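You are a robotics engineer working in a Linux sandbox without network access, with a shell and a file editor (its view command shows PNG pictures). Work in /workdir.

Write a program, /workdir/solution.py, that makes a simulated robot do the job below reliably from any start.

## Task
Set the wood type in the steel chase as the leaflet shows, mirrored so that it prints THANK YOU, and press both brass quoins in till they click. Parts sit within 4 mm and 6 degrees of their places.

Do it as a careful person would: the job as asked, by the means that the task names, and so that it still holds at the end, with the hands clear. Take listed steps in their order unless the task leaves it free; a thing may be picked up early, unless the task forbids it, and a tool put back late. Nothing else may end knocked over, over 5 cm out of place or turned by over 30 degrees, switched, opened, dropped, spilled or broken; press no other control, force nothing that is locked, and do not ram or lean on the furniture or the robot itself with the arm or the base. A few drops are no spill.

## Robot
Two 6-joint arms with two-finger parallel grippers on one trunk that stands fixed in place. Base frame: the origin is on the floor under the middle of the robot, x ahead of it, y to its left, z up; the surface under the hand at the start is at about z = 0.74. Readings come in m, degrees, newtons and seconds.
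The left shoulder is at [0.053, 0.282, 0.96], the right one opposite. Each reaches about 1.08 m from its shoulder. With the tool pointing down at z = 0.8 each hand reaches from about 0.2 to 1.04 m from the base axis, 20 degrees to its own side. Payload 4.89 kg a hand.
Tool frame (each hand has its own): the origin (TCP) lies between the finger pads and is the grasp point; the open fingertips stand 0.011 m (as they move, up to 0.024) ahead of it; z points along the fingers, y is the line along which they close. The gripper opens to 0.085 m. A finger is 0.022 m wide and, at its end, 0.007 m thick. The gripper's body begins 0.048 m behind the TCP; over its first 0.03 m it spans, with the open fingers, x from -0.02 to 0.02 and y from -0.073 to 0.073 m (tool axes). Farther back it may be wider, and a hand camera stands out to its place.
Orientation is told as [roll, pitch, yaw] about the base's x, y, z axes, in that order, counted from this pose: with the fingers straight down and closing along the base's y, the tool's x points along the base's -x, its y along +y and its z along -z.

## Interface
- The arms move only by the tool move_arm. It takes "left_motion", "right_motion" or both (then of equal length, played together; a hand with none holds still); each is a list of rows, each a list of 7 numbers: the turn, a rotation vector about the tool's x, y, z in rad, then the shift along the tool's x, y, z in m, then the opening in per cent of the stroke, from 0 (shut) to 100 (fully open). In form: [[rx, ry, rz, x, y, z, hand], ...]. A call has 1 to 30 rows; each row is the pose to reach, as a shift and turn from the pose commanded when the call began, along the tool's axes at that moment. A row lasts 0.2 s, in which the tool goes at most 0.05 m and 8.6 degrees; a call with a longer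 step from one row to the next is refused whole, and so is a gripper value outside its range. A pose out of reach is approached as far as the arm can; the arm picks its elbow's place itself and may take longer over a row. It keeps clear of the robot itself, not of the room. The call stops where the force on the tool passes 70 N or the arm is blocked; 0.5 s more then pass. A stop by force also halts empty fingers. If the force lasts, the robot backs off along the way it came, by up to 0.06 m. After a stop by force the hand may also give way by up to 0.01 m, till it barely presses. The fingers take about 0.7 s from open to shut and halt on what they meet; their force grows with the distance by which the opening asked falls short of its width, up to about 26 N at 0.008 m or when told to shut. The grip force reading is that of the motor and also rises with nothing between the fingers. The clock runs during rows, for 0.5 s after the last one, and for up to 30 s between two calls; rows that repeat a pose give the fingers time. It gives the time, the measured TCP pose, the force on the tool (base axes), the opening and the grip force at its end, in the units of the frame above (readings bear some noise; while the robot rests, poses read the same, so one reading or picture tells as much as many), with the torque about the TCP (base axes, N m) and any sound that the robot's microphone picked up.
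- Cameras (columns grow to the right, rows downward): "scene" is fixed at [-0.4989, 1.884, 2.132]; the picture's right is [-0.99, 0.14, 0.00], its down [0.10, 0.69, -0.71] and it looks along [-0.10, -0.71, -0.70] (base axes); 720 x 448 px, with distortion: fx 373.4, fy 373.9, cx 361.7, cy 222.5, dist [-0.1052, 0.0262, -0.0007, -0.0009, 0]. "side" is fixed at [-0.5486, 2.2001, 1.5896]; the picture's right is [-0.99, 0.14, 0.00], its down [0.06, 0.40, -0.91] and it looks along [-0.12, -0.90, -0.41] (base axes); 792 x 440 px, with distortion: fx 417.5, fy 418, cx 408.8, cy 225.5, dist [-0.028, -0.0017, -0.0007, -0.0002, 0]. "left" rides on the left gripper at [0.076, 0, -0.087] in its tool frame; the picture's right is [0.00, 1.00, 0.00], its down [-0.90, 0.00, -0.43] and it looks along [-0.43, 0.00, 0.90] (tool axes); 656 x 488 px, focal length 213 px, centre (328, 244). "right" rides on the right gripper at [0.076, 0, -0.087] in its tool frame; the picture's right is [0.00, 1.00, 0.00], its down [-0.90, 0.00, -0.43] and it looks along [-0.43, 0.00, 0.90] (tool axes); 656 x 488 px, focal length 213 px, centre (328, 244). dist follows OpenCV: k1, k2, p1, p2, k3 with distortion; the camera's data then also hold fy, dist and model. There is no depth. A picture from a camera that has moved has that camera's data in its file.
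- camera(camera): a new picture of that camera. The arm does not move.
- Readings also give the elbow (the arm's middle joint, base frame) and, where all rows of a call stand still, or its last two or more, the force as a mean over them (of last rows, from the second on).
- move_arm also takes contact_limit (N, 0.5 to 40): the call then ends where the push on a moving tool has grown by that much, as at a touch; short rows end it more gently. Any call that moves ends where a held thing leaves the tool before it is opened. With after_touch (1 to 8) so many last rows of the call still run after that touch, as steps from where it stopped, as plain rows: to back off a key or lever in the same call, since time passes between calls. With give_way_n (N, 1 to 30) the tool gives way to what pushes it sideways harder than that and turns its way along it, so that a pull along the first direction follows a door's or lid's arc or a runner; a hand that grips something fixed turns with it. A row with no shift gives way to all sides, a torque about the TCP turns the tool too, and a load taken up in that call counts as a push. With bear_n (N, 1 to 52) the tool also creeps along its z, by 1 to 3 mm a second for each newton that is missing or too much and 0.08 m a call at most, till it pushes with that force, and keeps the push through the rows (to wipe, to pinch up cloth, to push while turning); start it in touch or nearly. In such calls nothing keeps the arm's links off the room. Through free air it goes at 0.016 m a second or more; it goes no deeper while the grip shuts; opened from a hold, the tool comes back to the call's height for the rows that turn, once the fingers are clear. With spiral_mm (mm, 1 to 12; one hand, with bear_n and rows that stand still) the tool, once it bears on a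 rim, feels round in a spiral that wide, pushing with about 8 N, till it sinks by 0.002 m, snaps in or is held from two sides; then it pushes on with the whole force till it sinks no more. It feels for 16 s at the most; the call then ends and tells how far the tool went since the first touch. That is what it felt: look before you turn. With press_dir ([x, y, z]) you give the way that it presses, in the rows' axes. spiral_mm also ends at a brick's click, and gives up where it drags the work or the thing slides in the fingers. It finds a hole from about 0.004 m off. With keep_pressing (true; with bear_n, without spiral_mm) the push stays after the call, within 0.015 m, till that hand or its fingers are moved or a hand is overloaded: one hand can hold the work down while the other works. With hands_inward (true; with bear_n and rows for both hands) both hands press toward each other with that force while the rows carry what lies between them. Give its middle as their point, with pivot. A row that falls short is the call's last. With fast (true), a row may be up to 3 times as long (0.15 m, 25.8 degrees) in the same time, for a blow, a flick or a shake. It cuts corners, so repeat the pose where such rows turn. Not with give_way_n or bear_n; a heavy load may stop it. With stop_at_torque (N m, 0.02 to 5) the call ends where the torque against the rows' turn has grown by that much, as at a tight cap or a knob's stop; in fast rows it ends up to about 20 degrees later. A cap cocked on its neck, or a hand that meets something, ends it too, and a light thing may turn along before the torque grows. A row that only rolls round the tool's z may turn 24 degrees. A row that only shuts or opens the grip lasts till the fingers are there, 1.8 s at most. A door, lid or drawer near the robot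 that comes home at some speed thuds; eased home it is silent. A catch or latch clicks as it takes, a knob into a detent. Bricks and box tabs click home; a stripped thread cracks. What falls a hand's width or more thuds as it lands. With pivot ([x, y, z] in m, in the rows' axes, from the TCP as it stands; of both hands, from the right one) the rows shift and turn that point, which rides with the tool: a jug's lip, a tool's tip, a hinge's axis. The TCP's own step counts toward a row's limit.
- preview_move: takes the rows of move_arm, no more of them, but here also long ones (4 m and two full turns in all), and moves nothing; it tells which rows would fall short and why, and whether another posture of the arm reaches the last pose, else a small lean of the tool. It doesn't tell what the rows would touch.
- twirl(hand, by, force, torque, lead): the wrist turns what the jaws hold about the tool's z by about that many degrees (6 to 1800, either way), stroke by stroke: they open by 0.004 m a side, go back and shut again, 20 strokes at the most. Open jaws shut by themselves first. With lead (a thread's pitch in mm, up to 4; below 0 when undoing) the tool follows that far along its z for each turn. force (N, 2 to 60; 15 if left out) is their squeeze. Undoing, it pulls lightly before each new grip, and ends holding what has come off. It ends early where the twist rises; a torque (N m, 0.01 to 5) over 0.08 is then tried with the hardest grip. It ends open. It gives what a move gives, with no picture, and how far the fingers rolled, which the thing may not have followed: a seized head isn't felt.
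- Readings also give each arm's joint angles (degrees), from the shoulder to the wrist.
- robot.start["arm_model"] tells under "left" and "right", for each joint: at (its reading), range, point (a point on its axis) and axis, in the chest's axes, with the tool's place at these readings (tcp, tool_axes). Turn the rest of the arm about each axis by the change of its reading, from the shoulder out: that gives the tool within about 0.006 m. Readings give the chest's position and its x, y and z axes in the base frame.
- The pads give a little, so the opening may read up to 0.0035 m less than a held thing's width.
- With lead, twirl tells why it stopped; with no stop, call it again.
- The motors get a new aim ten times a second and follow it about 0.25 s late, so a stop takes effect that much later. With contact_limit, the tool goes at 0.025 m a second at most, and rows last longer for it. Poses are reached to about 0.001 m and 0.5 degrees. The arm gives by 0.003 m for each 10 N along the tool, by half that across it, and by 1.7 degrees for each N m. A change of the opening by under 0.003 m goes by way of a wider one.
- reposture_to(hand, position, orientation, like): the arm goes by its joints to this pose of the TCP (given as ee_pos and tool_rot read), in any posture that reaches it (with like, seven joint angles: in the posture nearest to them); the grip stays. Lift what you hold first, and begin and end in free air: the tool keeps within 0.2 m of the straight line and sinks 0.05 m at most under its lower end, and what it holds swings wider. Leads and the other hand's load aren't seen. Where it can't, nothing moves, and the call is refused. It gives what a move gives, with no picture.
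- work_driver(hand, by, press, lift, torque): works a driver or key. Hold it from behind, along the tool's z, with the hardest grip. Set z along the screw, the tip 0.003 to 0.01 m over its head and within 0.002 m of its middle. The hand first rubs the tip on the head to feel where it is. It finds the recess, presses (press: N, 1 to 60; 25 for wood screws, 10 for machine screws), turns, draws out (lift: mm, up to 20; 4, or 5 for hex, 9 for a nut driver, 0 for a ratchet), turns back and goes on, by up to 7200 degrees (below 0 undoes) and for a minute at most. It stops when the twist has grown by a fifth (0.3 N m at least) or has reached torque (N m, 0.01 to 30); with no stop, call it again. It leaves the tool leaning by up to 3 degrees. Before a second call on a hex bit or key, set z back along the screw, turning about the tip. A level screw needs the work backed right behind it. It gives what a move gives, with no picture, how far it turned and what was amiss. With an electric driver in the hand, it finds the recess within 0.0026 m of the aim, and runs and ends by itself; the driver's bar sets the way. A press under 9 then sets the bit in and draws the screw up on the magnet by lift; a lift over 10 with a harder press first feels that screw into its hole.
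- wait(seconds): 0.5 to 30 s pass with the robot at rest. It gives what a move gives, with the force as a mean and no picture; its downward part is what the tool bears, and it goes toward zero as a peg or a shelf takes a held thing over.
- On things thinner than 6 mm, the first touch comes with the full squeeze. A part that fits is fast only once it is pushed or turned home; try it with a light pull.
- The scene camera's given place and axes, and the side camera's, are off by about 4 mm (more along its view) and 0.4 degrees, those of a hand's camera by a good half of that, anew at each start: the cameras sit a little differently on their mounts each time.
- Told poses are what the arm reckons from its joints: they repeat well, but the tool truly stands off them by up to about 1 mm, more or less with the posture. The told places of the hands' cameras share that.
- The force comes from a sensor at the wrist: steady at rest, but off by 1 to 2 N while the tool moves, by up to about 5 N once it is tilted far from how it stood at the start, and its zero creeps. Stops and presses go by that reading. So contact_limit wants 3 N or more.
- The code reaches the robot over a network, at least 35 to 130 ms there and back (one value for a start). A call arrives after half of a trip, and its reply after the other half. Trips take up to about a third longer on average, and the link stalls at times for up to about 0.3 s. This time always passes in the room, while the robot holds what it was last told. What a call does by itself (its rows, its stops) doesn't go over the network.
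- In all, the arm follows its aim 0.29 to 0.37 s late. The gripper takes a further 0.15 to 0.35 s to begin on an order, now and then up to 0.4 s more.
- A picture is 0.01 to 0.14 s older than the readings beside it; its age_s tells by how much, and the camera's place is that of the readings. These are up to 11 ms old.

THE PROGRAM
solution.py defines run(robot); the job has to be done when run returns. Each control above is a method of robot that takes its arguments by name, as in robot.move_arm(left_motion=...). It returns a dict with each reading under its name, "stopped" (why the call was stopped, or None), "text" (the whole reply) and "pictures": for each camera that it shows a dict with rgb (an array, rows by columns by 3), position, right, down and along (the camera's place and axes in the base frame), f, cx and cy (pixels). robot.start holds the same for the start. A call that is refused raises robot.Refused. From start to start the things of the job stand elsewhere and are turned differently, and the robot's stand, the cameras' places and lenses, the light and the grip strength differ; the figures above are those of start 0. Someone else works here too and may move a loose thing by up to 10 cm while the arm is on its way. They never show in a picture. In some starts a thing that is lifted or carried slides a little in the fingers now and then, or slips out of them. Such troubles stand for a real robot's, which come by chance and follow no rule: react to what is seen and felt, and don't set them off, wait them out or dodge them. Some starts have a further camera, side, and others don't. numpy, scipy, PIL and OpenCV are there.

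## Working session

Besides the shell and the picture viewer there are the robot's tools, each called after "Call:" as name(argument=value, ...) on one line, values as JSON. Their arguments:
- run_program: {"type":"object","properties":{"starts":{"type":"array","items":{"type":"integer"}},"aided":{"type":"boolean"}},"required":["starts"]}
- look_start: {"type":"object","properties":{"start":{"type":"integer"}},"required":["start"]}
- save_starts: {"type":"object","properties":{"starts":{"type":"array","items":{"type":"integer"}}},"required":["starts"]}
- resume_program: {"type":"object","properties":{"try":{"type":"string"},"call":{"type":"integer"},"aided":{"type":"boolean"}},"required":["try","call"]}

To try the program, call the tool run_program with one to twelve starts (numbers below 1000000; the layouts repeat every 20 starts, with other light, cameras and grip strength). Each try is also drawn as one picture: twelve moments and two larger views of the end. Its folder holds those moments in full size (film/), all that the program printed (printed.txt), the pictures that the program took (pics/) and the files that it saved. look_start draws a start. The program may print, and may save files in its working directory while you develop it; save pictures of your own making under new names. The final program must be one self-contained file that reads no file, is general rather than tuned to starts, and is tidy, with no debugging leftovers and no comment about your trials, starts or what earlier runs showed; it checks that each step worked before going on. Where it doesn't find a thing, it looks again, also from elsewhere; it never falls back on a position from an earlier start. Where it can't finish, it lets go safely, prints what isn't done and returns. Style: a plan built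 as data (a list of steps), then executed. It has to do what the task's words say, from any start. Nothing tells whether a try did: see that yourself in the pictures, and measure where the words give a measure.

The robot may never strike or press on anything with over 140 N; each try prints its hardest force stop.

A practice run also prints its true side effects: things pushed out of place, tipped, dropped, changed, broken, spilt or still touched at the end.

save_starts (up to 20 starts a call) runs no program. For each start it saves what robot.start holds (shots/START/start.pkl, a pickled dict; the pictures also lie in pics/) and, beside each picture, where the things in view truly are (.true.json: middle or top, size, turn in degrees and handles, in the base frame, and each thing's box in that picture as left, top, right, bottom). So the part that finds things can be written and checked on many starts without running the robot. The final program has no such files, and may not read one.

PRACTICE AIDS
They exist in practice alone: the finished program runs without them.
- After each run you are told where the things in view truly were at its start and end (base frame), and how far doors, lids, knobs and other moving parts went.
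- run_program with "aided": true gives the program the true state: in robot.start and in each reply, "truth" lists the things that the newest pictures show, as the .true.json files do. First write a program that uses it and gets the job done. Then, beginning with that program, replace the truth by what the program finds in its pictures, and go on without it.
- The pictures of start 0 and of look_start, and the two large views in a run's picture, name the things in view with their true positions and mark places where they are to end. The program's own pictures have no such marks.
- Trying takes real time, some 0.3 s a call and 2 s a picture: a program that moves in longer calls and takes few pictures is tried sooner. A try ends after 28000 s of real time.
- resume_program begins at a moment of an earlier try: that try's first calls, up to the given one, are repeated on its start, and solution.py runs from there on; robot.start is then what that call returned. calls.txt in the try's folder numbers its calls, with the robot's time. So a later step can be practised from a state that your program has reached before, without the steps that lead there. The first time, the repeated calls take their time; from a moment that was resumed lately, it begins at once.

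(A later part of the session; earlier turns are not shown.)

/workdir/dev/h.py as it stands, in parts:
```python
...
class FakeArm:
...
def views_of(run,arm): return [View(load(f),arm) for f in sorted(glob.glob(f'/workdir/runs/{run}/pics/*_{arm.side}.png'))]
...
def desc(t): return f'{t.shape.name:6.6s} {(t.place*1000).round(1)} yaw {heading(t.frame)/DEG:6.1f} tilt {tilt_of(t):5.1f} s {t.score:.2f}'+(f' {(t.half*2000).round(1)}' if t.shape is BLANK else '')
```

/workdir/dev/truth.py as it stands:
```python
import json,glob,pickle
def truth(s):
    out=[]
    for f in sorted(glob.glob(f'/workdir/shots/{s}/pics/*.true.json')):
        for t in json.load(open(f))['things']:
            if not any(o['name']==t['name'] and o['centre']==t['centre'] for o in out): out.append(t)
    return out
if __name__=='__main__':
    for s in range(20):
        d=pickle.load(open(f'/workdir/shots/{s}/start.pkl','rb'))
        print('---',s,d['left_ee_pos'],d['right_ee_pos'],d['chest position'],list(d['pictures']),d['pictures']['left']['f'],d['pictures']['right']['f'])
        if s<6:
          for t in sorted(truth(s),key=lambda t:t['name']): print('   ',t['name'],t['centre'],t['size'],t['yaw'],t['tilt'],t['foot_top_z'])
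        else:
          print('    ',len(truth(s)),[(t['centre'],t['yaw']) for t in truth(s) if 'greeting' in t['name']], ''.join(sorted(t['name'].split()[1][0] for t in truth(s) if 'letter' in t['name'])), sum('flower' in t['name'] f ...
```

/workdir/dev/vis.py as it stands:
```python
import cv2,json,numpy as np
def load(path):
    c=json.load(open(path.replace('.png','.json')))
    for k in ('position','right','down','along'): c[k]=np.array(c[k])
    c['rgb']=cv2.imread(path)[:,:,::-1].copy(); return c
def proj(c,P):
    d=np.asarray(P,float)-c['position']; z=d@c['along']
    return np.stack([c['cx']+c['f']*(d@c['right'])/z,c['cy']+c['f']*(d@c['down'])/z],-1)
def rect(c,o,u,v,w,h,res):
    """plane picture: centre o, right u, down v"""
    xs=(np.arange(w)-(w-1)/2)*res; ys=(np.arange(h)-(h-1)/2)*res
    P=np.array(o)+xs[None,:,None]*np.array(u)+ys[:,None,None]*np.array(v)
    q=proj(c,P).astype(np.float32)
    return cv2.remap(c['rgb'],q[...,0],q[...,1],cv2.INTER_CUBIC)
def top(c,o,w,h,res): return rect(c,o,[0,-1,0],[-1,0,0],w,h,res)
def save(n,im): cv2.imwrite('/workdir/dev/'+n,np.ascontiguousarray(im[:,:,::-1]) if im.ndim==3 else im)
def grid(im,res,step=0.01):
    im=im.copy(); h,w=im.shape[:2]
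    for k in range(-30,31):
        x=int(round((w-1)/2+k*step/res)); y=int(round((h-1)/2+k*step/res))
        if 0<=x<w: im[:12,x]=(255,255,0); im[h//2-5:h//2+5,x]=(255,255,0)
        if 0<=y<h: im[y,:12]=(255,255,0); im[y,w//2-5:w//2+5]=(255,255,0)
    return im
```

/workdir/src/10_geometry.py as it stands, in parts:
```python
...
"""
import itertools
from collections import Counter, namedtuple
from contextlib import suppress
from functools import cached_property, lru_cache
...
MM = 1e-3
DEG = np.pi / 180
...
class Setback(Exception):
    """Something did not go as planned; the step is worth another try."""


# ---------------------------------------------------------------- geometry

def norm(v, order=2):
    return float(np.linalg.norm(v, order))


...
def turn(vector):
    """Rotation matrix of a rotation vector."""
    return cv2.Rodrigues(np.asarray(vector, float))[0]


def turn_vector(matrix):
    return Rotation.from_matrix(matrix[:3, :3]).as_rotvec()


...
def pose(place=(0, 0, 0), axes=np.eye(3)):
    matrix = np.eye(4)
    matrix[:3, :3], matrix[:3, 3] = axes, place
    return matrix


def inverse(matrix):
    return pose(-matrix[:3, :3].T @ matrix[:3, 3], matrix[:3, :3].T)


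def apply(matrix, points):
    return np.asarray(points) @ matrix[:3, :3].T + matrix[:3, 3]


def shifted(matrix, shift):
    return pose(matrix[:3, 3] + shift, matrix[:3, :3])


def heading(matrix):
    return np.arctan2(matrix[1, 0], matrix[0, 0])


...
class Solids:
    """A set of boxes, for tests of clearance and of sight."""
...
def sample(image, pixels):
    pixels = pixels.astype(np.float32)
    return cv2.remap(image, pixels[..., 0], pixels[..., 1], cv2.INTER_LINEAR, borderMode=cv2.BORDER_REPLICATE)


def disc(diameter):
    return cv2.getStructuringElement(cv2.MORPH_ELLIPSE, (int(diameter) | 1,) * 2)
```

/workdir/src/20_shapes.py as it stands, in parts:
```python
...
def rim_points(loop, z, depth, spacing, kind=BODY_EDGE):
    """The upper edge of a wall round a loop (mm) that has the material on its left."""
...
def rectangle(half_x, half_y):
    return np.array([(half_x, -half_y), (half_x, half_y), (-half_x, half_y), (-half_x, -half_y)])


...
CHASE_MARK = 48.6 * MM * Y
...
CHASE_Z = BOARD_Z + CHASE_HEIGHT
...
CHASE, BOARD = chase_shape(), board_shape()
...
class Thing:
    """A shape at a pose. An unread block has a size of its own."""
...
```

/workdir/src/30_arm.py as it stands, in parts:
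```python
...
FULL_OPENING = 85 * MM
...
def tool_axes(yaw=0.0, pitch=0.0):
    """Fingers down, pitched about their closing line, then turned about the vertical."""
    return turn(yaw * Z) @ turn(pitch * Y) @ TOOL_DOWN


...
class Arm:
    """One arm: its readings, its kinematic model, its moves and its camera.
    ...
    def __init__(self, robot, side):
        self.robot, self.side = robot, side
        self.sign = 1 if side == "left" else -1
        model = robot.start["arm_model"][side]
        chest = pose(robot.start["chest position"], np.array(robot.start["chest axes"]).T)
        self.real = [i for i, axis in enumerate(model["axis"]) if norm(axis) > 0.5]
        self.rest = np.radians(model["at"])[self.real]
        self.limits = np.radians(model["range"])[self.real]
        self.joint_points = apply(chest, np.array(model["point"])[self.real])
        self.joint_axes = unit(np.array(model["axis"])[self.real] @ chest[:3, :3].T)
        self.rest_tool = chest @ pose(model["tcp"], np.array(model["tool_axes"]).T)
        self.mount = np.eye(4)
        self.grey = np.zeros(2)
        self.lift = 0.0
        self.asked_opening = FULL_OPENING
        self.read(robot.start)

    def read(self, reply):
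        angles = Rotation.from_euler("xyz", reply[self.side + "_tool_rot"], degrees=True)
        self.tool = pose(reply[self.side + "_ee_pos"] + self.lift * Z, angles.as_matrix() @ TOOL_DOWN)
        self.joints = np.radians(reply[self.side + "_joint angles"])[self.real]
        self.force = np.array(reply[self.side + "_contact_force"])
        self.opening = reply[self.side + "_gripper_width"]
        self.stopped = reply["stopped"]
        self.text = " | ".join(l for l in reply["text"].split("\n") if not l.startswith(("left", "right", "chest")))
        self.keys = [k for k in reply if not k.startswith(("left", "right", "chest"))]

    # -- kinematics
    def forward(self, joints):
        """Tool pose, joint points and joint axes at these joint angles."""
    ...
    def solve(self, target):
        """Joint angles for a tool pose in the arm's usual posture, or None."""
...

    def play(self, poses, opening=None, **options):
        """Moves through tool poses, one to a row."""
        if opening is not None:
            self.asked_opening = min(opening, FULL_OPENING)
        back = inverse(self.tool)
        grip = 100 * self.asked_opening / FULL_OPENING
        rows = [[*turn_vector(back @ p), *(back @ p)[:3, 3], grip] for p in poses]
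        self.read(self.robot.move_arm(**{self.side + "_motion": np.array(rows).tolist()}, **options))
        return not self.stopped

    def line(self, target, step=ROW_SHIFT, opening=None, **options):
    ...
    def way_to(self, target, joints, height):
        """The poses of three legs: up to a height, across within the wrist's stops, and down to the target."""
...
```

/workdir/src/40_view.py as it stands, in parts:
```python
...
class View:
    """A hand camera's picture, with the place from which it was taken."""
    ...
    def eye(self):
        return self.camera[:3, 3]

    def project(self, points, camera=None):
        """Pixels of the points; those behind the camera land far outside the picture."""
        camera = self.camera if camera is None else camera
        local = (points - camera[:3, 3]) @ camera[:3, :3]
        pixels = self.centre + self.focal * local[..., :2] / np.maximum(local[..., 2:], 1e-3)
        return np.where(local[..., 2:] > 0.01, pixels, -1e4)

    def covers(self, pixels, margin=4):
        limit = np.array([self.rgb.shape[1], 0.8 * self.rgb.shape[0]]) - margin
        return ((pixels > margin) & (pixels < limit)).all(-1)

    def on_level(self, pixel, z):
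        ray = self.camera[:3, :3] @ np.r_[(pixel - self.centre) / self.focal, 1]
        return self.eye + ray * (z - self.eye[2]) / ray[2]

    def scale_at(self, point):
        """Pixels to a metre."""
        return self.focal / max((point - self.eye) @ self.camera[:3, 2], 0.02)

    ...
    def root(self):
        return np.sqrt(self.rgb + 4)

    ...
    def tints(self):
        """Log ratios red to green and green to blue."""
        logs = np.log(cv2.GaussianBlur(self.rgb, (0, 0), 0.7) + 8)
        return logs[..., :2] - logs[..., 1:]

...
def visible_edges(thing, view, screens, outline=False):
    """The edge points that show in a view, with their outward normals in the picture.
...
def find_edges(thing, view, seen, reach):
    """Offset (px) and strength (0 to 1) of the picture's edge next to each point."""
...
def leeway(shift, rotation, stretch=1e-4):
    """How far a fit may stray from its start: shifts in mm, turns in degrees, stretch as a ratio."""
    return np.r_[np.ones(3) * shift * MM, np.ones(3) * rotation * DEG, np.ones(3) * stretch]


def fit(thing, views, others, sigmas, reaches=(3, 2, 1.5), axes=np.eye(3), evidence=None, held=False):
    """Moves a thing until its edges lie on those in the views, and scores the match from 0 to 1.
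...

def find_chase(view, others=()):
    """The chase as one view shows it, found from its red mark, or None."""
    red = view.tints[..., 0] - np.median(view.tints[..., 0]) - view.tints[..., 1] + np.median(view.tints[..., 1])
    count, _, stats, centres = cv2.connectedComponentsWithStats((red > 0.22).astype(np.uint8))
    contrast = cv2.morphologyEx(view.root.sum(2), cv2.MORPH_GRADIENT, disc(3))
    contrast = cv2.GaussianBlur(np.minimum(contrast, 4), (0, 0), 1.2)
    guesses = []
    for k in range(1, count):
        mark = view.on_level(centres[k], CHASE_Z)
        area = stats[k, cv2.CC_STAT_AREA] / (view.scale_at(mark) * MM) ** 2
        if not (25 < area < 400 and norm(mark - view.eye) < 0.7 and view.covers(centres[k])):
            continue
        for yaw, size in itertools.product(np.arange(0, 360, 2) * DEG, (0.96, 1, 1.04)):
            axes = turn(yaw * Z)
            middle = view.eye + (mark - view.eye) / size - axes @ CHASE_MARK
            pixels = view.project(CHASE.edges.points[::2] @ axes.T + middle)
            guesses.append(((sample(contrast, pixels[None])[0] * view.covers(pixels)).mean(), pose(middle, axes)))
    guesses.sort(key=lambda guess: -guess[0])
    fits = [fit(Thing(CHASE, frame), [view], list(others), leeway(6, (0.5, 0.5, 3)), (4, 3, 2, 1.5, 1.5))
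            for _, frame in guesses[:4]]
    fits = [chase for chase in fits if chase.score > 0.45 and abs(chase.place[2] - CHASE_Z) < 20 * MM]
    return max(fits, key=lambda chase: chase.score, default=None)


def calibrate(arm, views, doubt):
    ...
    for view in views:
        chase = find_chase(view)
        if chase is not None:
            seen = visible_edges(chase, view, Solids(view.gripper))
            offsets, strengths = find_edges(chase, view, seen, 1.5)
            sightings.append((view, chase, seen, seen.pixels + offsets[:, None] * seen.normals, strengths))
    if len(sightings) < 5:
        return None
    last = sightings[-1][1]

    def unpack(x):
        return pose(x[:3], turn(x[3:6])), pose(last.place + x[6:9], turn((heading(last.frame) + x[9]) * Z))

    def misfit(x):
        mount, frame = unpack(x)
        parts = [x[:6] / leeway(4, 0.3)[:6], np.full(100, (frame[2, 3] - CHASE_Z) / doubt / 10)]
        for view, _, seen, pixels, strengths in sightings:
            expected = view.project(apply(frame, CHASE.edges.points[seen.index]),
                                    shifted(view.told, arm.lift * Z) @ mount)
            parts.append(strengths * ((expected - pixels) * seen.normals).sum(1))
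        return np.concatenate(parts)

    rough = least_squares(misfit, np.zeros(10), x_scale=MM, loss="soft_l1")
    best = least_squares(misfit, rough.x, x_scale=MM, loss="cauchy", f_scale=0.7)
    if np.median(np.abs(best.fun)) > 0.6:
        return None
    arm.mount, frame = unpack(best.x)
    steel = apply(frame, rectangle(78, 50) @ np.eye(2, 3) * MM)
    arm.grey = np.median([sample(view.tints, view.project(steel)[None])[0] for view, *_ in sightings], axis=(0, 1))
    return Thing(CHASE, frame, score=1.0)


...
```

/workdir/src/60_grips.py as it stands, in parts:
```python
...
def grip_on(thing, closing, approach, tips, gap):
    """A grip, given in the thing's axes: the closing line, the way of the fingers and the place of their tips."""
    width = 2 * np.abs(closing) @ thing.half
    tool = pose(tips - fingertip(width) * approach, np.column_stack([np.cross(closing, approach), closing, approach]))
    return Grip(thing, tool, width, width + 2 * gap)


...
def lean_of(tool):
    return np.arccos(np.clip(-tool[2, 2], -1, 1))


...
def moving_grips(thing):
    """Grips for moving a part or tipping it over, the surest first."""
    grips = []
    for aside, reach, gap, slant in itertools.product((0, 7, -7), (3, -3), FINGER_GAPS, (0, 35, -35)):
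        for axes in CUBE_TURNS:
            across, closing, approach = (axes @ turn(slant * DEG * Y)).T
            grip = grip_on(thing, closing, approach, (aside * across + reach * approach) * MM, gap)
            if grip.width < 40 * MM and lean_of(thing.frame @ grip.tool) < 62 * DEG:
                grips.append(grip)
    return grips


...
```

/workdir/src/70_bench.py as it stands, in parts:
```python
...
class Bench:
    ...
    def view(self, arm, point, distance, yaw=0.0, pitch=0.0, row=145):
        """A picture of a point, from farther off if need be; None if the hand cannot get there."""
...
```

```bash
cd /workdir && grep -n "DBG plan flower" runs/011_start1/printed.txt | cut -c1-420; grep -n "DBG form" runs/011_start1/printed.txt | tail -2 | cut -c1-900; cat build.sh
cat src/10_geometry.py src/20_shapes.py src/30_arm.py > solution.py
cat >> solution.py <<'EOF'

def run(robot):
    np.set_printoptions(suppress=True, precision=2, linewidth=200)
    for side in ("right",):
        arm = Arm(robot, side)
        shown = 0
        for place in [(0.36, -0.08, 0.79), (0.33, -0.2, 0.79), (0.42, -0.08, 0.77), (0.3, 0.05, 0.79)]:
            for pitch in (50, 30, 0):
                for yaw in (0, 45, -45, 90, -90, 135, -135):
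                    for sgn in (1, -1):
                        if pitch == 0 and sgn < 0: continue
                        t = pose(place, tool_axes(yaw * DEG, sgn * pitch * DEG))
                        j = arm.solve(t)
                        if j is None: continue
                        legs = arm.way_to(t, j, 0.9)
                        way = sum(legs, [])
                        way = way[::-1][::2][::-1][-30:]
                        back = inverse(arm.tool)
                        rows = [[*turn_vector(back @ p), *(back @ p)[:3, 3], 100] for p in way]
                        try:
                            r = robot.preview_move(**{side + "_motion": np.array(rows).tolist()})
                        except robot.Refused as e:
                            print('refused', e); continue
                        if shown < 2: print(list(r.keys()), r['text']); shown += 1
                        if 'short' in r['text'] and 'no row' not in r['text'].lower():
                            print(place, yaw, sgn * pitch, (j / DEG).round(), arm.forward(j)[1][2:].round(2).tolist(), len(rows), r['text'][:260])
EOF
```

```text
88:DBG plan flower [ 432.3 -127.2  753.4] yaw -111.7 tilt  20.2 s 0.88 True right [[-1.0, 0.0, -0.0, -0.003], [0.0, 1.0, -0.0, 0.0], [0.0, 0.0, -1.0, 0.027], [0.0, 0.0, 0.0, 1.0]] 0.04200000223363753 None
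140:DBG plan flower [415.  -76.1 750.3] yaw -142.5 tilt  90.0 s 0.85 True right [[0.819, 0.0, -0.574, 0.015], [0.0, -1.0, 0.0, 0.0], [-0.574, 0.0, -0.819, 0.022], [0.0, 0.0, 0.0, 1.0]] 0.04200001574585316 [[0.707, 0.707, 0.0, 0.407], [-0.707, 0.707, 0.0, -0.08], [0.0, 0.0, 1.0, 0.75], [0.0, 0.0, 0.0, 1.0]]
146:DBG plan flower [415.  -76.1 750.3] yaw -115.6 tilt  90.0 s 0.86 True right [[0.819, 0.0, -0.574, 0.015], [0.0, -1.0, 0.0, 0.0], [-0.574, 0.0, -0.819, 0.022], [0.0, 0.0, 0.0, 1.0]] 0.042000005801582044 [[0.707, 0.707, 0.0, 0.407], [-0.707, 0.707, 0.0, -0.08], [0.0, 0.0, 1.0, 0.75], [0.0, 0.0, 0.0, 1.0]]
149:DBG plan flower [415.  -76.1 750.3] yaw -115.6 tilt  90.0 s 0.86 True right [[-0.574, 0.0, -0.819, 0.022], [0.0, 1.0, 0.0, 0.0], [0.819, 0.0, -0.574, 0.015], [0.0, 0.0, 0.0, 1.0]] 0.042000005801582044 [[0.0, -1.0, 0.0, 0.407], [1.0, 0.0, 0.0, -0.08], [0.0, 0.0, 1.0, 0.75], [0.0, 0.0, 0.0, 1.0]]
156:DBG plan flower [ 499.6 -163.7  759.2] yaw  -22.7 tilt  90.0 s 0.81 True right [[-0.819, 0.0, 0.574, -0.015], [0.0, 1.0, 0.0, 0.0], [-0.574, 0.0, -0.819, 0.022], [0.0, 0.0, 0.0, 1.0]] 0.04200002372872602 [[-0.707, 0.707, 0.0, 0.497], [-0.707, -0.707, 0.0, -0.17], [0.0, 0.0, 1.0, 0.759], [0.0, 0.0, 0.0, 1.0]]
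160:DBG plan flower [ 494.8 -172.1  758.9] yaw -135.1 tilt   0.0 s 0.88 True right [[-1.0, 0.0, -0.0, -0.003], [0.0, 1.0, -0.0, 0.0], [0.0, 0.0, -1.0, 0.027], [0.0, 0.0, 0.0, 1.0]] 0.04200000994808327 None
172:DBG form bar [0.  0.1 0. ] 0.67 0.72; DBG form T [-0.6 -0.4 -0. ] 0.83 0.85; DBG form H [ 0.  -0.4 -0.1] 0.81 0.82; DBG form A [-0.1 -0.2 -0. ] 0.79 0.79; DBG form N [ 0.3 -0.2 -0. ] 0.78 0.78; DBG form K [-1.   0.2 -0. ] 0.78 0.78; DBG form flower [-0.4  0.2  0.1] 0.85 0.89; DBG form Y [ 0.   0.2 -0.1] 0.8 0.81; DBG form O [-0.4 -0.1 -0. ] 0.79 0.79; DBG form U [-0.2  0.7 -0. ] 0.83 0.82; DBG form flower [-1.7  0.5  0.1] 0.84 0.83; 
184:DBG form bar [0.5 0.1 0. ] 0.65 0.86; DBG form T [-0.3 -0.5  0. ] 0.87 0.89; DBG form H [-0.  -0.5  0. ] 0.88 0.9; DBG form A [-0.2 -0.3 -0. ] 0.89 0.83; DBG form N [ 0.1 -0.3  0. ] 0.84 0.86; DBG form K [ 0.   0.2 -0.1] 0.9 0.91; DBG form flower [-0.3  0.  -0. ] 0.83 0.93; DBG form Y [-0.   0.1 -0. ] 0.78 0.92; DBG form O [-0.4 -0.1 -0. ] 0.84 0.91; DBG form U [-0.3  0.3 -0. ] 0.79 0.94; DBG form flower [-1.4  0.3 -0. ] 0.84 0.87; DBG form quoin [ 0.3 -0.9 -0.6] 0.79 0.81; 
cd /workdir; cat src/[0-9]*.py > solution.py; python3 -c "import solution" && python3 -m pyflakes solution.py 2>/dev/null; true
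```

Call:
run_program(starts=[1])

```text
start 1: the program ran to its end; ended at 19 s after 122 calls; force stops 0; side effects: none; picture: runs/012_start1/film.png
truly, at the start (base frame, m): spacing bar middle [0.703, -0.055, 0.758], turned -100.0 degrees; letter t block middle [0.479, -0.196, 0.761], turned 139.0 degrees; letter h block middle [0.487, -0.315, 0.756], turned 52.0 degrees; letter a block middle [0.489, 0.151, 0.761], turned -133.0 degrees; letter n block middle [0.542, 0.15, 0.761], turned 15.0 degrees; letter k block middle [0.635, -0.06, 0.761], turned 148.0 degrees; flower type block middle [0.432, -0.126, 0.756], turned -112.0 degrees; letter y block middle [0.426, 0.179, 0.752], turned -88.0 degrees; letter o block middle [0.605, 0.297, 0.761], turned 132.0 degrees; letter u block middle [0.351, 0.006, 0.752], turned 175.0 degrees; flower type block middle [0.414, -0.076, 0.75], turned 27.0 degrees; brass quoin middle [0.554, -0.118, 0.759], turned -113.0 degrees; brass quoin middle [0.619, -0.332, 0.748], turned 66.0 degrees; letter e block middle [0.659, -0.225, 0.761], turned 86.0 degrees; letter l block middle [0.579, 0.225, 0.761], turned -85.0 degrees; steel chase middle [0.539, 0.0, 0.756], turned -90.0 degrees
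truly, at the end (base frame, m): spacing bar middle [0.703, -0.055, 0.758], turned -100.0 degrees; letter t block middle [0.479, -0.196, 0.761], turned 139.0 degrees; letter h block middle [0.487, -0.315, 0.756], turned 52.0 degrees; letter a block middle [0.489, 0.151, 0.761], turned -133.0 degrees; letter n block middle [0.542, 0.15, 0.761], turned 15.0 degrees; letter k block middle [0.635, -0.06, 0.761], turned 148.0 degrees; flower type block middle [0.432, -0.126, 0.756], turned -112.0 degrees; letter y block middle [0.426, 0.179, 0.752], turned -88.0 degrees; letter o block middle [0.605, 0.297, 0.761], turned 132.0 degrees; letter u block middle [0.351, 0.006, 0.752], turned 175.0 degrees; flower type block middle [0.414, -0.076, 0.75], turned 27.0 degrees; brass quoin middle [0.554, -0.118, 0.759], turned -113.0 degrees; brass quoin middle [0.619, -0.332, 0.748], turned 66.0 degrees; letter e block middle [0.659, -0.225, 0.761], turned 86.0 degrees; letter l block middle [0.579, 0.225, 0.761], turned -85.0 degrees; steel chase middle [0.539, 0.0, 0.756], turned -90.0 degrees
['stopped', 'text', 'every row is in reach', 'pictures'] every row is in reach
['stopped', 'text', 'every row is in reach', 'pictures'] every row is in reach
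(0.42, -0.08, 0.77) 45 50 [ 32.  46.  85.  81. 100.  -8.] [[0.31, -0.25, 1.26], [0.56, -0.09, 1.0], [0.5, 0.02, 1.0], [0.5, -0.0, 0.86]] 9 right hand would fall short: row 7, 8, 9 (row 7: the arm would meet the other arm; short by 0.044 m and 10.0 degrees; another posture of the arm reaches the last pose)
(0.3, 0.05, 0.79) 0 -50 [ 67.  40. 127. 192. 135.  57.] [[0.16, -0.17, 1.28], [0.2, -0.08, 0.9], [0.08, -0.03, 0.9], [0.19, 0.05, 0.88]] 8 right hand would fall short: row 8 (row 8: the arm would meet the robot's body; short by 0.02 m and 0.0 degrees; no clear posture reaches the last pose from here; it does with the tool turned by [-7.0, 11.0, -8.0] degrees about the base axes)
```

```bash
cd /workdir && python - <<'EOF'
import json,glob,numpy as np
for f in sorted(glob.glob('runs/011_start1/pics/*_right.json')):
    d=json.load(open(f))
    p=np.array(d['position'])
    if p[0]<0.42 and abs(p[1]+0.08)<0.15: print(f,d['position'],d['right'],d['along'])
EOF
awk '{d=$2-p; p=$2; if (d>4.5) print $0, d}' runs/011_start1/calls.txt | tail -30 | tr '\n' ';'
```

```text
runs/011_start1/pics/043_right.json [0.3868, -0.0957, 0.9833] [-0.0, 1.0, 0.0005] [0.4306, 0.0005, -0.9026]
runs/011_start1/pics/072_right.json [0.3863, -0.1017, 0.9827] [-0.0036, 1.0, -0.0014] [0.4327, 0.0003, -0.9016]
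runs/011_start1/pics/253_right.json [0.4101, -0.0346, 0.902] [0.8721, -0.3482, 0.3438] [0.1299, -0.5125, -0.8488]
runs/011_start1/pics/366_right.json [0.4072, 0.0306, 0.8626] [0.9985, 0.054, -0.0046] [0.0355, -0.7162, -0.697]
runs/011_start1/pics/368_right.json [0.4142, -0.0764, 0.899] [0.9988, 0.0491, 0.0058] [0.0262, -0.4266, -0.9041]
runs/011_start1/pics/370_right.json [0.3054, -0.0827, 0.8645] [-0.052, 0.9986, -0.0004] [0.7112, 0.0367, -0.7021]
runs/011_start1/pics/374_right.json [0.4155, -0.0766, 0.8994] [0.0772, -0.9971, 0.0038] [-0.4286, -0.0367, -0.9027]
runs/011_start1/pics/376_right.json [0.3276, -0.0846, 0.9049] [0.0821, -0.9967, -0.0015] [0.4906, 0.0416, -0.8703]
runs/011_start1/pics/387_right.json [0.4054, 0.0318, 0.8661] [0.9966, 0.0832, 0.0002] [0.0595, -0.7116, -0.7]
runs/011_start1/pics/389_right.json [0.4126, -0.0753, 0.899] [0.9964, 0.0841, 0.0067] [0.0424, -0.431, -0.9014]
runs/011_start1/pics/391_right.json [0.3061, -0.0862, 0.8659] [-0.0788, 0.9969, 0.0033] [0.7107, 0.0584, -0.7011]
runs/011_start1/pics/396_right.json [0.4156, -0.0772, 0.8988] [0.0817, -0.9967, 0.0051] [-0.4306, -0.0399, -0.9017]
runs/011_start1/pics/400_right.json [0.4141, -0.0772, 0.8989] [-0.089, 0.996, -0.0029] [0.4289, 0.0357, -0.9026]
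runs/011_start1/pics/402_right.json [0.2616, -0.09, 0.8351] [-0.0874, 0.9962, 0.0072] [0.8664, 0.0795, -0.4931]
runs/011_start1/pics/412_right.json [0.4088, 0.0283, 0.8794] [1.0, -0.0025, 0.0006] [-0.0013, -0.7119, -0.7023]
runs/011_start1/pics/414_right.json [0.4095, -0.0789, 0.9135] [1.0, -0.0012, 0.0015] [0.0008, -0.4283, -0.9037]
runs/011_start1/pics/416_right.json [0.2988, -0.0813, 0.8786] [-0.0017, 1.0, -0.0049] [0.7147, -0.0023, -0.6995]
runs/011_start1/pics/418_right.json [0.4089, -0.1902, 0.8791] [-1.0, 0.0017, 0.0052] [-0.0023, 0.715, -0.6992]
runs/011_start1/pics/423_right.json [0.4018, -0.1174, 0.8726] [0.4412, 0.8974, 0.0052] [0.642, -0.3115, -0.7005]
runs/011_start1/pics/448_right.json [0.4189, -0.0932, 0.8738] [0.7097, 0.7045, 0.0053] [0.5081, -0.5066, -0.6964]
runs/011_start1/pics/536_right.json [0.3035, -0.0323, 0.9828] [-0.4237, 0.9058, 0.0007] [0.3944, 0.1853, -0.9001]
runs/011_start1/pics/538_right.json [0.3055, -0.2013, 0.9838] [-0.4249, 0.9052, 0.0022] [0.3854, 0.1832, -0.9044]
46 70.7 s move_arm 4.8;49 79.5 s move_arm 6.5;53 91.3 s move_arm 5.2;78 130.2 s move_arm 14.3;86 145.4 s move_arm 4.8;92 169.4 s move_arm 17.4;98 180.4 s move_arm 4.9;107 195.4 s move_arm 4.9;131 232.7 s move_arm 4.9;138 244.4 s move_arm 4.8;195 325.4 s move_arm 4.9;202 337.0 s move_arm 4.8;250 407.1 s move_arm 5.4;301 476.1 s move_arm 5.7;302 480.7 s move_arm 4.6;332 528.7 s move_arm 6;342 544.6 s move_arm 4.8;343 549.4 s move_arm 4.8;352 567.6 s move_arm 6.1;355 576.8 s move_arm 6.2;366 600.4 s move_arm 4.8;375 617.0 s move_arm 5.3;386 641.2 s move_arm 6.7;387 645.8 s move_arm 4.6;395 659.3 s move_arm 4.6;409 685.6 s move_arm 5.6;410 690.2 s move_arm 4.6;450 756.3 s move_arm 4.8;458 768.5 s move_arm 4.8;482 805.1 s move_arm 5.8;
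```

```bash
cd /workdir && cp -r src src_v11 && python - <<'EOF'
import re
def sub(path, old, new, count=1):
    s=open(path).read()
    assert old in s, (path, old)
    open(path,'w').write(s.replace(old,new,count))

sub('src/10_geometry.py','''    """Something did not go as planned; the step is worth another try."""
''','''    """Something did not go as planned; the step is worth another try."""


class OutOfReach(Setback):
    """The arm cannot take a pose; another pose may serve."""
''')

# arm
sub('src/30_arm.py','''        self.asked_opening = FULL_OPENING
        self.read(robot.start)''','''        self.asked_opening = FULL_OPENING
        self.clicks = 0
        self.read(robot.start)''')
sub('src/30_arm.py','''        self.keys = [k for k in reply if not k.startswith(("left", "right", "chest"))]
''','''        self.clicks += bool(re.search("heard:.*(snap|click)", reply["text"]))
        if 'heard' in self.text or (self.stopped and 'as was asked' not in self.stopped):
            print('DBG EVENT', self.side, self.tool[:3, 3], self.opening, self.text)
''')
sub('src/10_geometry.py','import itertools\n','import itertools\nimport re\n')
sub('src/30_arm.py','''    def play(self, poses, opening=None, **options):
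        """Moves through tool poses, one to a row."""
        if opening is not None:
            self.asked_opening = min(opening, FULL_OPENING)
        back = inverse(self.tool)
        grip = 100 * self.asked_opening / FULL_OPENING
        rows = [[*turn_vector(back @ p), *(back @ p)[:3, 3], grip] for p in poses]
        self.read(self.robot.move_arm(**{self.side + "_motion": np.array(rows).tolist()}, **options))
        return not self.stopped
''','''    def motion(self, poses):
        """Tool poses as the rows of a call."""
        steps = [inverse(self.tool) @ tool for tool in poses]
        rows = [[*turn_vector(step), *step[:3, 3], 100 * self.asked_opening / FULL_OPENING] for step in steps]
        return {self.side + "_motion": np.array(rows).tolist()}

    def can_follow(self, way):
        sparse = way[::-(len(way) // 29 + 1)][::-1]
        text = self.robot.preview_move(**self.motion(sparse))["text"]
        if 'fall short' in text:
            print('DBG preview', way[-1].round(3).tolist(), text)
        return "fall short" not in text

    def play(self, poses, opening=None, **options):
        """Moves through tool poses, one to a row. False if it was stopped."""
        if opening is not None:
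            self.asked_opening = min(opening, FULL_OPENING)
        self.read(self.robot.move_arm(**self.motion(poses), **options))
        if self.stopped and "left the tool" in self.stopped:
            raise Setback("the part slipped out of the fingers")
        return not self.stopped
''')

# chase on blue
sub('src/40_view.py','''def find_chase(view, others=()):
    """The chase as one view shows it, found from its red mark, or None."""''','''def steel_tints(view, frame):
    return sample(view.tints, view.project(apply(frame, rectangle(78, 50) @ np.eye(2, 3) * MM))[None])[0]


def lies_on_blue(view, frame):
    """Whether the board shows round a chase at this pose; round those printed on the leaflet it does not."""
    ring = np.array([row[0] for row in rim_points(rectangle(100, 72), -15, 0, 25 * MM)])
    ground = sample(view.tints, view.project(apply(frame, ring))[None])[0]
    return np.percentile(ground.sum(1), 35) < np.median(steel_tints(view, frame).sum(1)) - 0.11


def find_chase(view, others=()):
    """The chase as one view shows it, found from its red mark, or None."""''')
sub('src/40_view.py','''    guesses.sort(key=lambda guess: -guess[0])
    fits = [fit(Thing(CHASE, frame), [view], list(others), leeway(6, (0.5, 0.5, 3)), (4, 3, 2, 1.5, 1.5))
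            for _, frame in guesses[:4]]
''','''    frames = (frame for _, frame in sorted(guesses, key=lambda guess: -guess[0]) if lies_on_blue(view, frame))
    fits = [fit(Thing(CHASE, frame), [view], list(others), leeway(6, (0.5, 0.5, 3)), (4, 3, 2, 1.5, 1.5))
            for frame in itertools.islice(frames, 4)]
''')
sub('src/40_view.py','''    steel = apply(frame, rectangle(78, 50) @ np.eye(2, 3) * MM)
    arm.grey = np.median([sample(view.tints, view.project(steel)[None])[0] for view, *_ in sightings], axis=(0, 1))
''','''    arm.grey = np.median([steel_tints(view, frame) for view, *_ in sightings], axis=(0, 1))
''')
sub('src/60_grips.py','''            grip = grip_on(thing, closing, approach, (aside * across + reach * approach) * MM, gap)
            if grip.width < 40 * MM and lean_of(thing.frame @ grip.tool) < 62 * DEG:
                grips.append(grip)
    return grips''','''            if np.abs(closing) @ thing.half < 20 * MM:
                grips.append(grip_on(thing, closing, approach, (aside * across + reach * approach) * MM, gap))
    return [grip for grip in grips if lean_of(thing.frame @ grip.tool) < 62 * DEG]''')
EOF
cat > dev/t_blue.py <<'EOF'
exec(open('/workdir/dev/h.py').read())
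for run in ['011_start8','011_start0','011_start7','011_start1']:
  for side in ('left','right'):
    A=FakeArm(side)
    fs=sorted(glob.glob(f'/workdir/runs/{run}/pics/*_{side}.png'))[:12]
    out=[]
    for f in fs:
        v=View(load(f),A); t=time.time(); c=find_chase(v)
        out.append('none' if c is None else f'{c.place[0]*1000:.0f},{c.place[1]*1000:.0f}:{c.score:.2f}')
    print(run,side,' '.join(out),round(time.time()-t,2))
EOF
python dev/t_blue.py
```

```text
011_start8 left 540,-5:0.82 541,-4:0.97 800,79:0.54 541,-3:0.86 540,-4:0.81 933,63:0.62 542,-3:0.84 540,-3:0.92 542,-3:0.91 536,-2:0.88 542,1:0.90 541,-4:0.97 0.66
011_start8 right none 836,69:0.51 none none 926,-47:0.46 none 541,2:0.93 none 541,2:0.93 none 0.6
011_start0 left none 536,-53:0.92 none 537,-53:0.85 536,-52:0.86 916,-79:0.60 536,-52:0.87 537,-52:0.92 536,-52:0.92 537,-47:0.90 541,-53:0.84 536,-53:0.92 0.25
011_start0 right 545,-54:0.82 545,-54:0.93 none 929,-68:0.46 none none none 545,-54:0.89 842,-175:0.45 545,-54:0.90 none 989,11:0.60 0.25
011_start7 left 537,-49:0.66 538,-50:0.95 none 538,-50:0.75 538,-50:0.74 919,-52:0.47 539,-50:0.86 538,-50:0.93 539,-50:0.92 539,-49:0.87 539,-52:0.76 none 0.61
011_start7 right 535,-49:0.77 536,-49:0.94 none 535,-49:0.88 535,-49:0.83 946,-48:0.56 536,-49:0.82 538,-49:0.93 537,-49:0.83 537,-51:0.81 540,-49:0.94 none 0.61
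011_start1 left 539,-3:0.90 538,-2:0.97 none 539,-1:0.67 538,-1:0.61 none 538,-2:0.83 539,-2:0.82 538,-2:0.86 538,-1:0.81 540,-0:0.76 none 0.33
011_start1 right none 539,4:0.93 none 539,4:0.80 538,4:0.76 940,-7:0.52 539,4:0.84 537,4:0.92 540,4:0.82 534,-1:0.74 543,1:0.89 none 0.47
```

```bash
cd /workdir && python - <<'EOF'
s=open('src/40_view.py').read()
a=s.index('def steel_tints'); b=s.index('    last = sightings[-1][1]')
new='''def steel_tints(view, frame):
    return sample(view.tints, view.project(apply(frame, rectangle(78, 50) @ np.eye(2, 3) * MM))[None])[0]


def lies_on_blue(view, frame):
    """Whether the board shows round a chase at this pose; round those printed on the leaflet it does not."""
    ring = view.project(apply(frame, [row[0] for row in rim_points(rectangle(100, 72), -15, 0, 25 * MM)]))
    blue = sample(view.tints, ring[None])[0].sum(1) < np.percentile(steel_tints(view, frame).sum(1), 30) - 0.11
    return np.mean(blue & view.covers(ring)) > 0.35


def fit_chase(frames, view, others):
    """The best fit of the chase from several starts, or None if none is good."""
    fits = [fit(Thing(CHASE, frame), [view], others, leeway(6, (0.5, 0.5, 3)), (5, 3, 2, 1.5, 1.5)) for frame in frames]
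    fits = [chase for chase in fits if chase.score > 0.55 and abs(chase.place[2] - CHASE_Z) < 20 * MM]
    return max(fits, key=lambda chase: chase.score, default=None)


def find_chase(view):
    """The chase as one view shows it, found from its red mark, or None."""
    red = view.tints[..., 0] - view.tints[..., 1]
    count, _, stats, centres = cv2.connectedComponentsWithStats((red > np.median(red) + 0.22).astype(np.uint8))
    contrast = cv2.morphologyEx(view.root.sum(2), cv2.MORPH_GRADIENT, disc(3))
    contrast = cv2.GaussianBlur(np.minimum(contrast, 4), (0, 0), 1.2)

    def merit(frame):
        pixels = view.project(apply(frame, CHASE.edges.points[::2]))
        return (sample(contrast, pixels[None])[0] * view.covers(pixels)).mean()

    guesses = []
    for k in range(1, count):
        mark = view.on_level(centres[k], CHASE_Z)
        area = stats[k, cv2.CC_STAT_AREA] / (view.scale_at(mark) * MM) ** 2
        if 25 < area < 400 and norm(mark - view.eye) < 0.7 and view.covers(centres[k]):
            frames = [pose(view.eye + (mark - view.eye) / size, turn(yaw * DEG * Z)) @ pose(-CHASE_MARK)
                      for yaw in range(0, 360, 2) for size in (0.96, 1, 1.04)]
            guesses += [frame for frame in sorted(frames, key=merit)[-3:] if lies_on_blue(view, frame)]
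    return fit_chase(guesses, view, [])


def calibrate(arm, views, chase, doubt):
    """Sets the mount and the grey of an arm's camera from its views of the chase; gives the chase anew.

    doubt is how far the chase's height may be from CHASE_Z.
    """
    sightings = []
    for view in views:
        found = fit_chase([shifted(chase.frame, 6 * MM * way) for way in (0, X, -X, Y, -Y)], view, [])
        if found is not None:
            seen = visible_edges(found, view, Solids(view.gripper))
            offsets, strengths = find_edges(found, view, seen, 1.5)
            sightings.append((view, seen, seen.pixels + offsets[:, None] * seen.normals, strengths))
    if len(sightings) < 5:
        raise Setback("too few pictures show the chase")
'''
s=s[:a]+new+s[b:]
s=s.replace("    last = sightings[-1][1]\n","")
s=s.replace("pose(last.place + x[6:9], turn((heading(last.frame) + x[9]) * Z))","pose(chase.place + x[6:9], turn((heading(chase.frame) + x[9]) * Z))")
s=s.replace("for view, _, seen, pixels, strengths in sightings:","for view, seen, pixels, strengths in sightings:")
s=s.replace('''    if np.median(np.abs(best.fun)) > 0.6:
        return None
''','''    if np.median(np.abs(best.fun)) > 0.6:
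        raise Setback("the pictures of the chase do not agree")
''')
open('src/40_view.py','w').write(s)
EOF
cat > dev/t_blue.py <<'EOF'
exec(open('/workdir/dev/h.py').read())
for run in ['011_start8','011_start0','011_start7','011_start1']:
  for side in ('left','right'):
    A=FakeArm(side)
    fs=sorted(glob.glob(f'/workdir/runs/{run}/pics/*_{side}.png'))[:12]
    out=[]
    for f in fs:
        v=View(load(f),A); t=time.time(); c=find_chase(v)
        out.append('none' if c is None else f'{c.place[0]*1000:.0f},{c.place[1]*1000:.0f}:{c.score:.2f}')
    print(run,side,' '.join(out),round(time.time()-t,2))
for run in ['011_start7','011_start1','010_start4']:
  for side in ('left','right'):
    A=FakeArm(side)
    vs=views_of(run,A)[1:11]
    c=find_chase(vs[0]); t=time.time()
    print([ (lambda f: f and round(f.score,2))(fit_chase([shifted(c.frame, 6 * MM * way) for way in (0, X, -X, Y, -Y)], v, [])) for v in vs[1:]])
    c=calibrate(A,vs[1:],c,0.3*MM); print(run,side,desc(c),A.mount[:3,3]*1000,turn_vector(A.mount)/DEG,time.time()-t)
# late pictures with the form filled
for run in ['011_start7','011_start1']:
    A=FakeArm('left'); out=[]
    for v in views_of(run,A)[-14:]:
        c=find_chase(v); out.append('none' if c is None else f'{c.place[0]*1000:.0f},{c.place[1]*1000:.0f}:{c.score:.2f}')
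    print(run,out)
EOF
python dev/t_blue.py
```

```text
011_start8 left 539,-4:0.83 541,-4:0.97 none 541,-3:0.86 540,-4:0.81 542,-4:0.84 542,-3:0.84 540,-3:0.92 542,-3:0.92 536,-2:0.88 542,1:0.90 541,-4:0.97 0.43
011_start8 right 540,4:0.82 541,2:0.94 none none 541,2:0.93 none 541,2:0.93 none 541,2:0.93 none 0.5
011_start0 left 537,-51:0.78 536,-53:0.92 537,-52:0.92 537,-53:0.85 536,-52:0.86 537,-52:0.78 536,-52:0.87 537,-52:0.92 536,-52:0.92 537,-47:0.90 541,-53:0.84 536,-53:0.93 0.24
011_start0 right 545,-54:0.82 545,-54:0.93 none 545,-54:0.90 none 545,-54:0.92 546,-50:0.94 545,-54:0.89 none 545,-54:0.90 none 547,-53:0.79 0.25
011_start7 left 538,-49:0.66 538,-50:0.95 540,-46:0.85 538,-50:0.75 538,-50:0.74 540,-50:0.71 539,-50:0.86 538,-50:0.93 539,-50:0.92 539,-49:0.87 539,-52:0.76 539,-50:0.86 0.36
011_start7 right 535,-49:0.77 536,-49:0.94 none 535,-49:0.88 535,-49:0.83 535,-49:0.80 536,-49:0.82 538,-49:0.93 537,-49:0.84 537,-51:0.81 540,-49:0.92 none 0.37
011_start1 left 539,-3:0.90 538,-2:0.97 none 539,-1:0.67 538,-1:0.61 538,-2:0.64 538,-2:0.83 539,-2:0.82 538,-2:0.86 538,-1:0.81 540,-0:0.76 none 0.34
011_start1 right 538,4:0.66 539,4:0.93 none 539,4:0.80 538,4:0.76 541,4:0.82 539,4:0.84 537,4:0.92 540,4:0.82 534,-1:0.74 543,1:0.89 none 0.44
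[0.81, 0.75, 0.74, 0.71, 0.86, 0.92, 0.92, 0.87, 0.76]
011_start7 left chase  [539.4 -50.2 764.4] yaw  -89.9 tilt   0.0 s 1.00 [-0.89  0.41 -1.39] [-0.29  0.21  0.  ] 0.7055251598358154
[0.88, 0.88, 0.83, 0.78, 0.82, 0.93, 0.83, 0.81, 0.91]
011_start7 right chase  [538.8 -50.5 764. ] yaw  -90.0 tilt   0.0 s 1.00 [-0.97  1.04  4.62] [ 0.08 -0.26  0.2 ] 0.6019723415374756
[0.71, 0.67, 0.61, 0.64, 0.83, 0.82, 0.86, 0.81, 0.77]
011_start1 left chase  [538.9  -0.  763.8] yaw  -89.9 tilt   0.0 s 1.00 [1.44 0.8  2.92] [ 0.38 -0.04  0.04] 0.5759484767913818
[0.88, 0.8, 0.76, 0.83, 0.84, 0.92, 0.82, 0.61, 0.89]
011_start1 right chase  [538.5  -0.5 763.3] yaw  -90.0 tilt   0.0 s 1.00 [-3.18  1.29 -5.32] [-0.06 -0.4   0.05] 0.5803048610687256
[0.88, 0.86, 0.84, 0.79, 0.86, 0.91, 0.93, 0.92, 0.84]
010_start4 left chase  [539.1  -0.8 763.8] yaw  -90.0 tilt   0.0 s 1.00 [-0.02  0.21 -0.19] [0.29 0.14 0.31] 0.5473437309265137
[0.81, 0.85, 0.78, 0.72, 0.82, 0.92, 0.86, 0.81, 0.93]
010_start4 right chase  [539.9  -0.  763.7] yaw  -90.0 tilt   0.0 s 1.00 [-0.56  1.81 -0.63] [0.01 0.08 0.46] 0.5652675628662109
011_start7 ['542,-54:0.56', '542,-51:0.71', 'none', '542,-52:0.66', '542,-51:0.70', 'none', '545,-51:0.66', 'none', 'none', 'none', '542,-53:0.59', '542,-50:0.64', '542,-51:0.56', '542,-51:0.64']
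011_start1 ['none', 'none', '536,2:0.61', 'none', '539,-0:0.60', '536,0:0.64', '538,-1:0.56', 'none', 'none', 'none', '533,-2:0.58', '534,-4:0.65', 'none', 'none']
```

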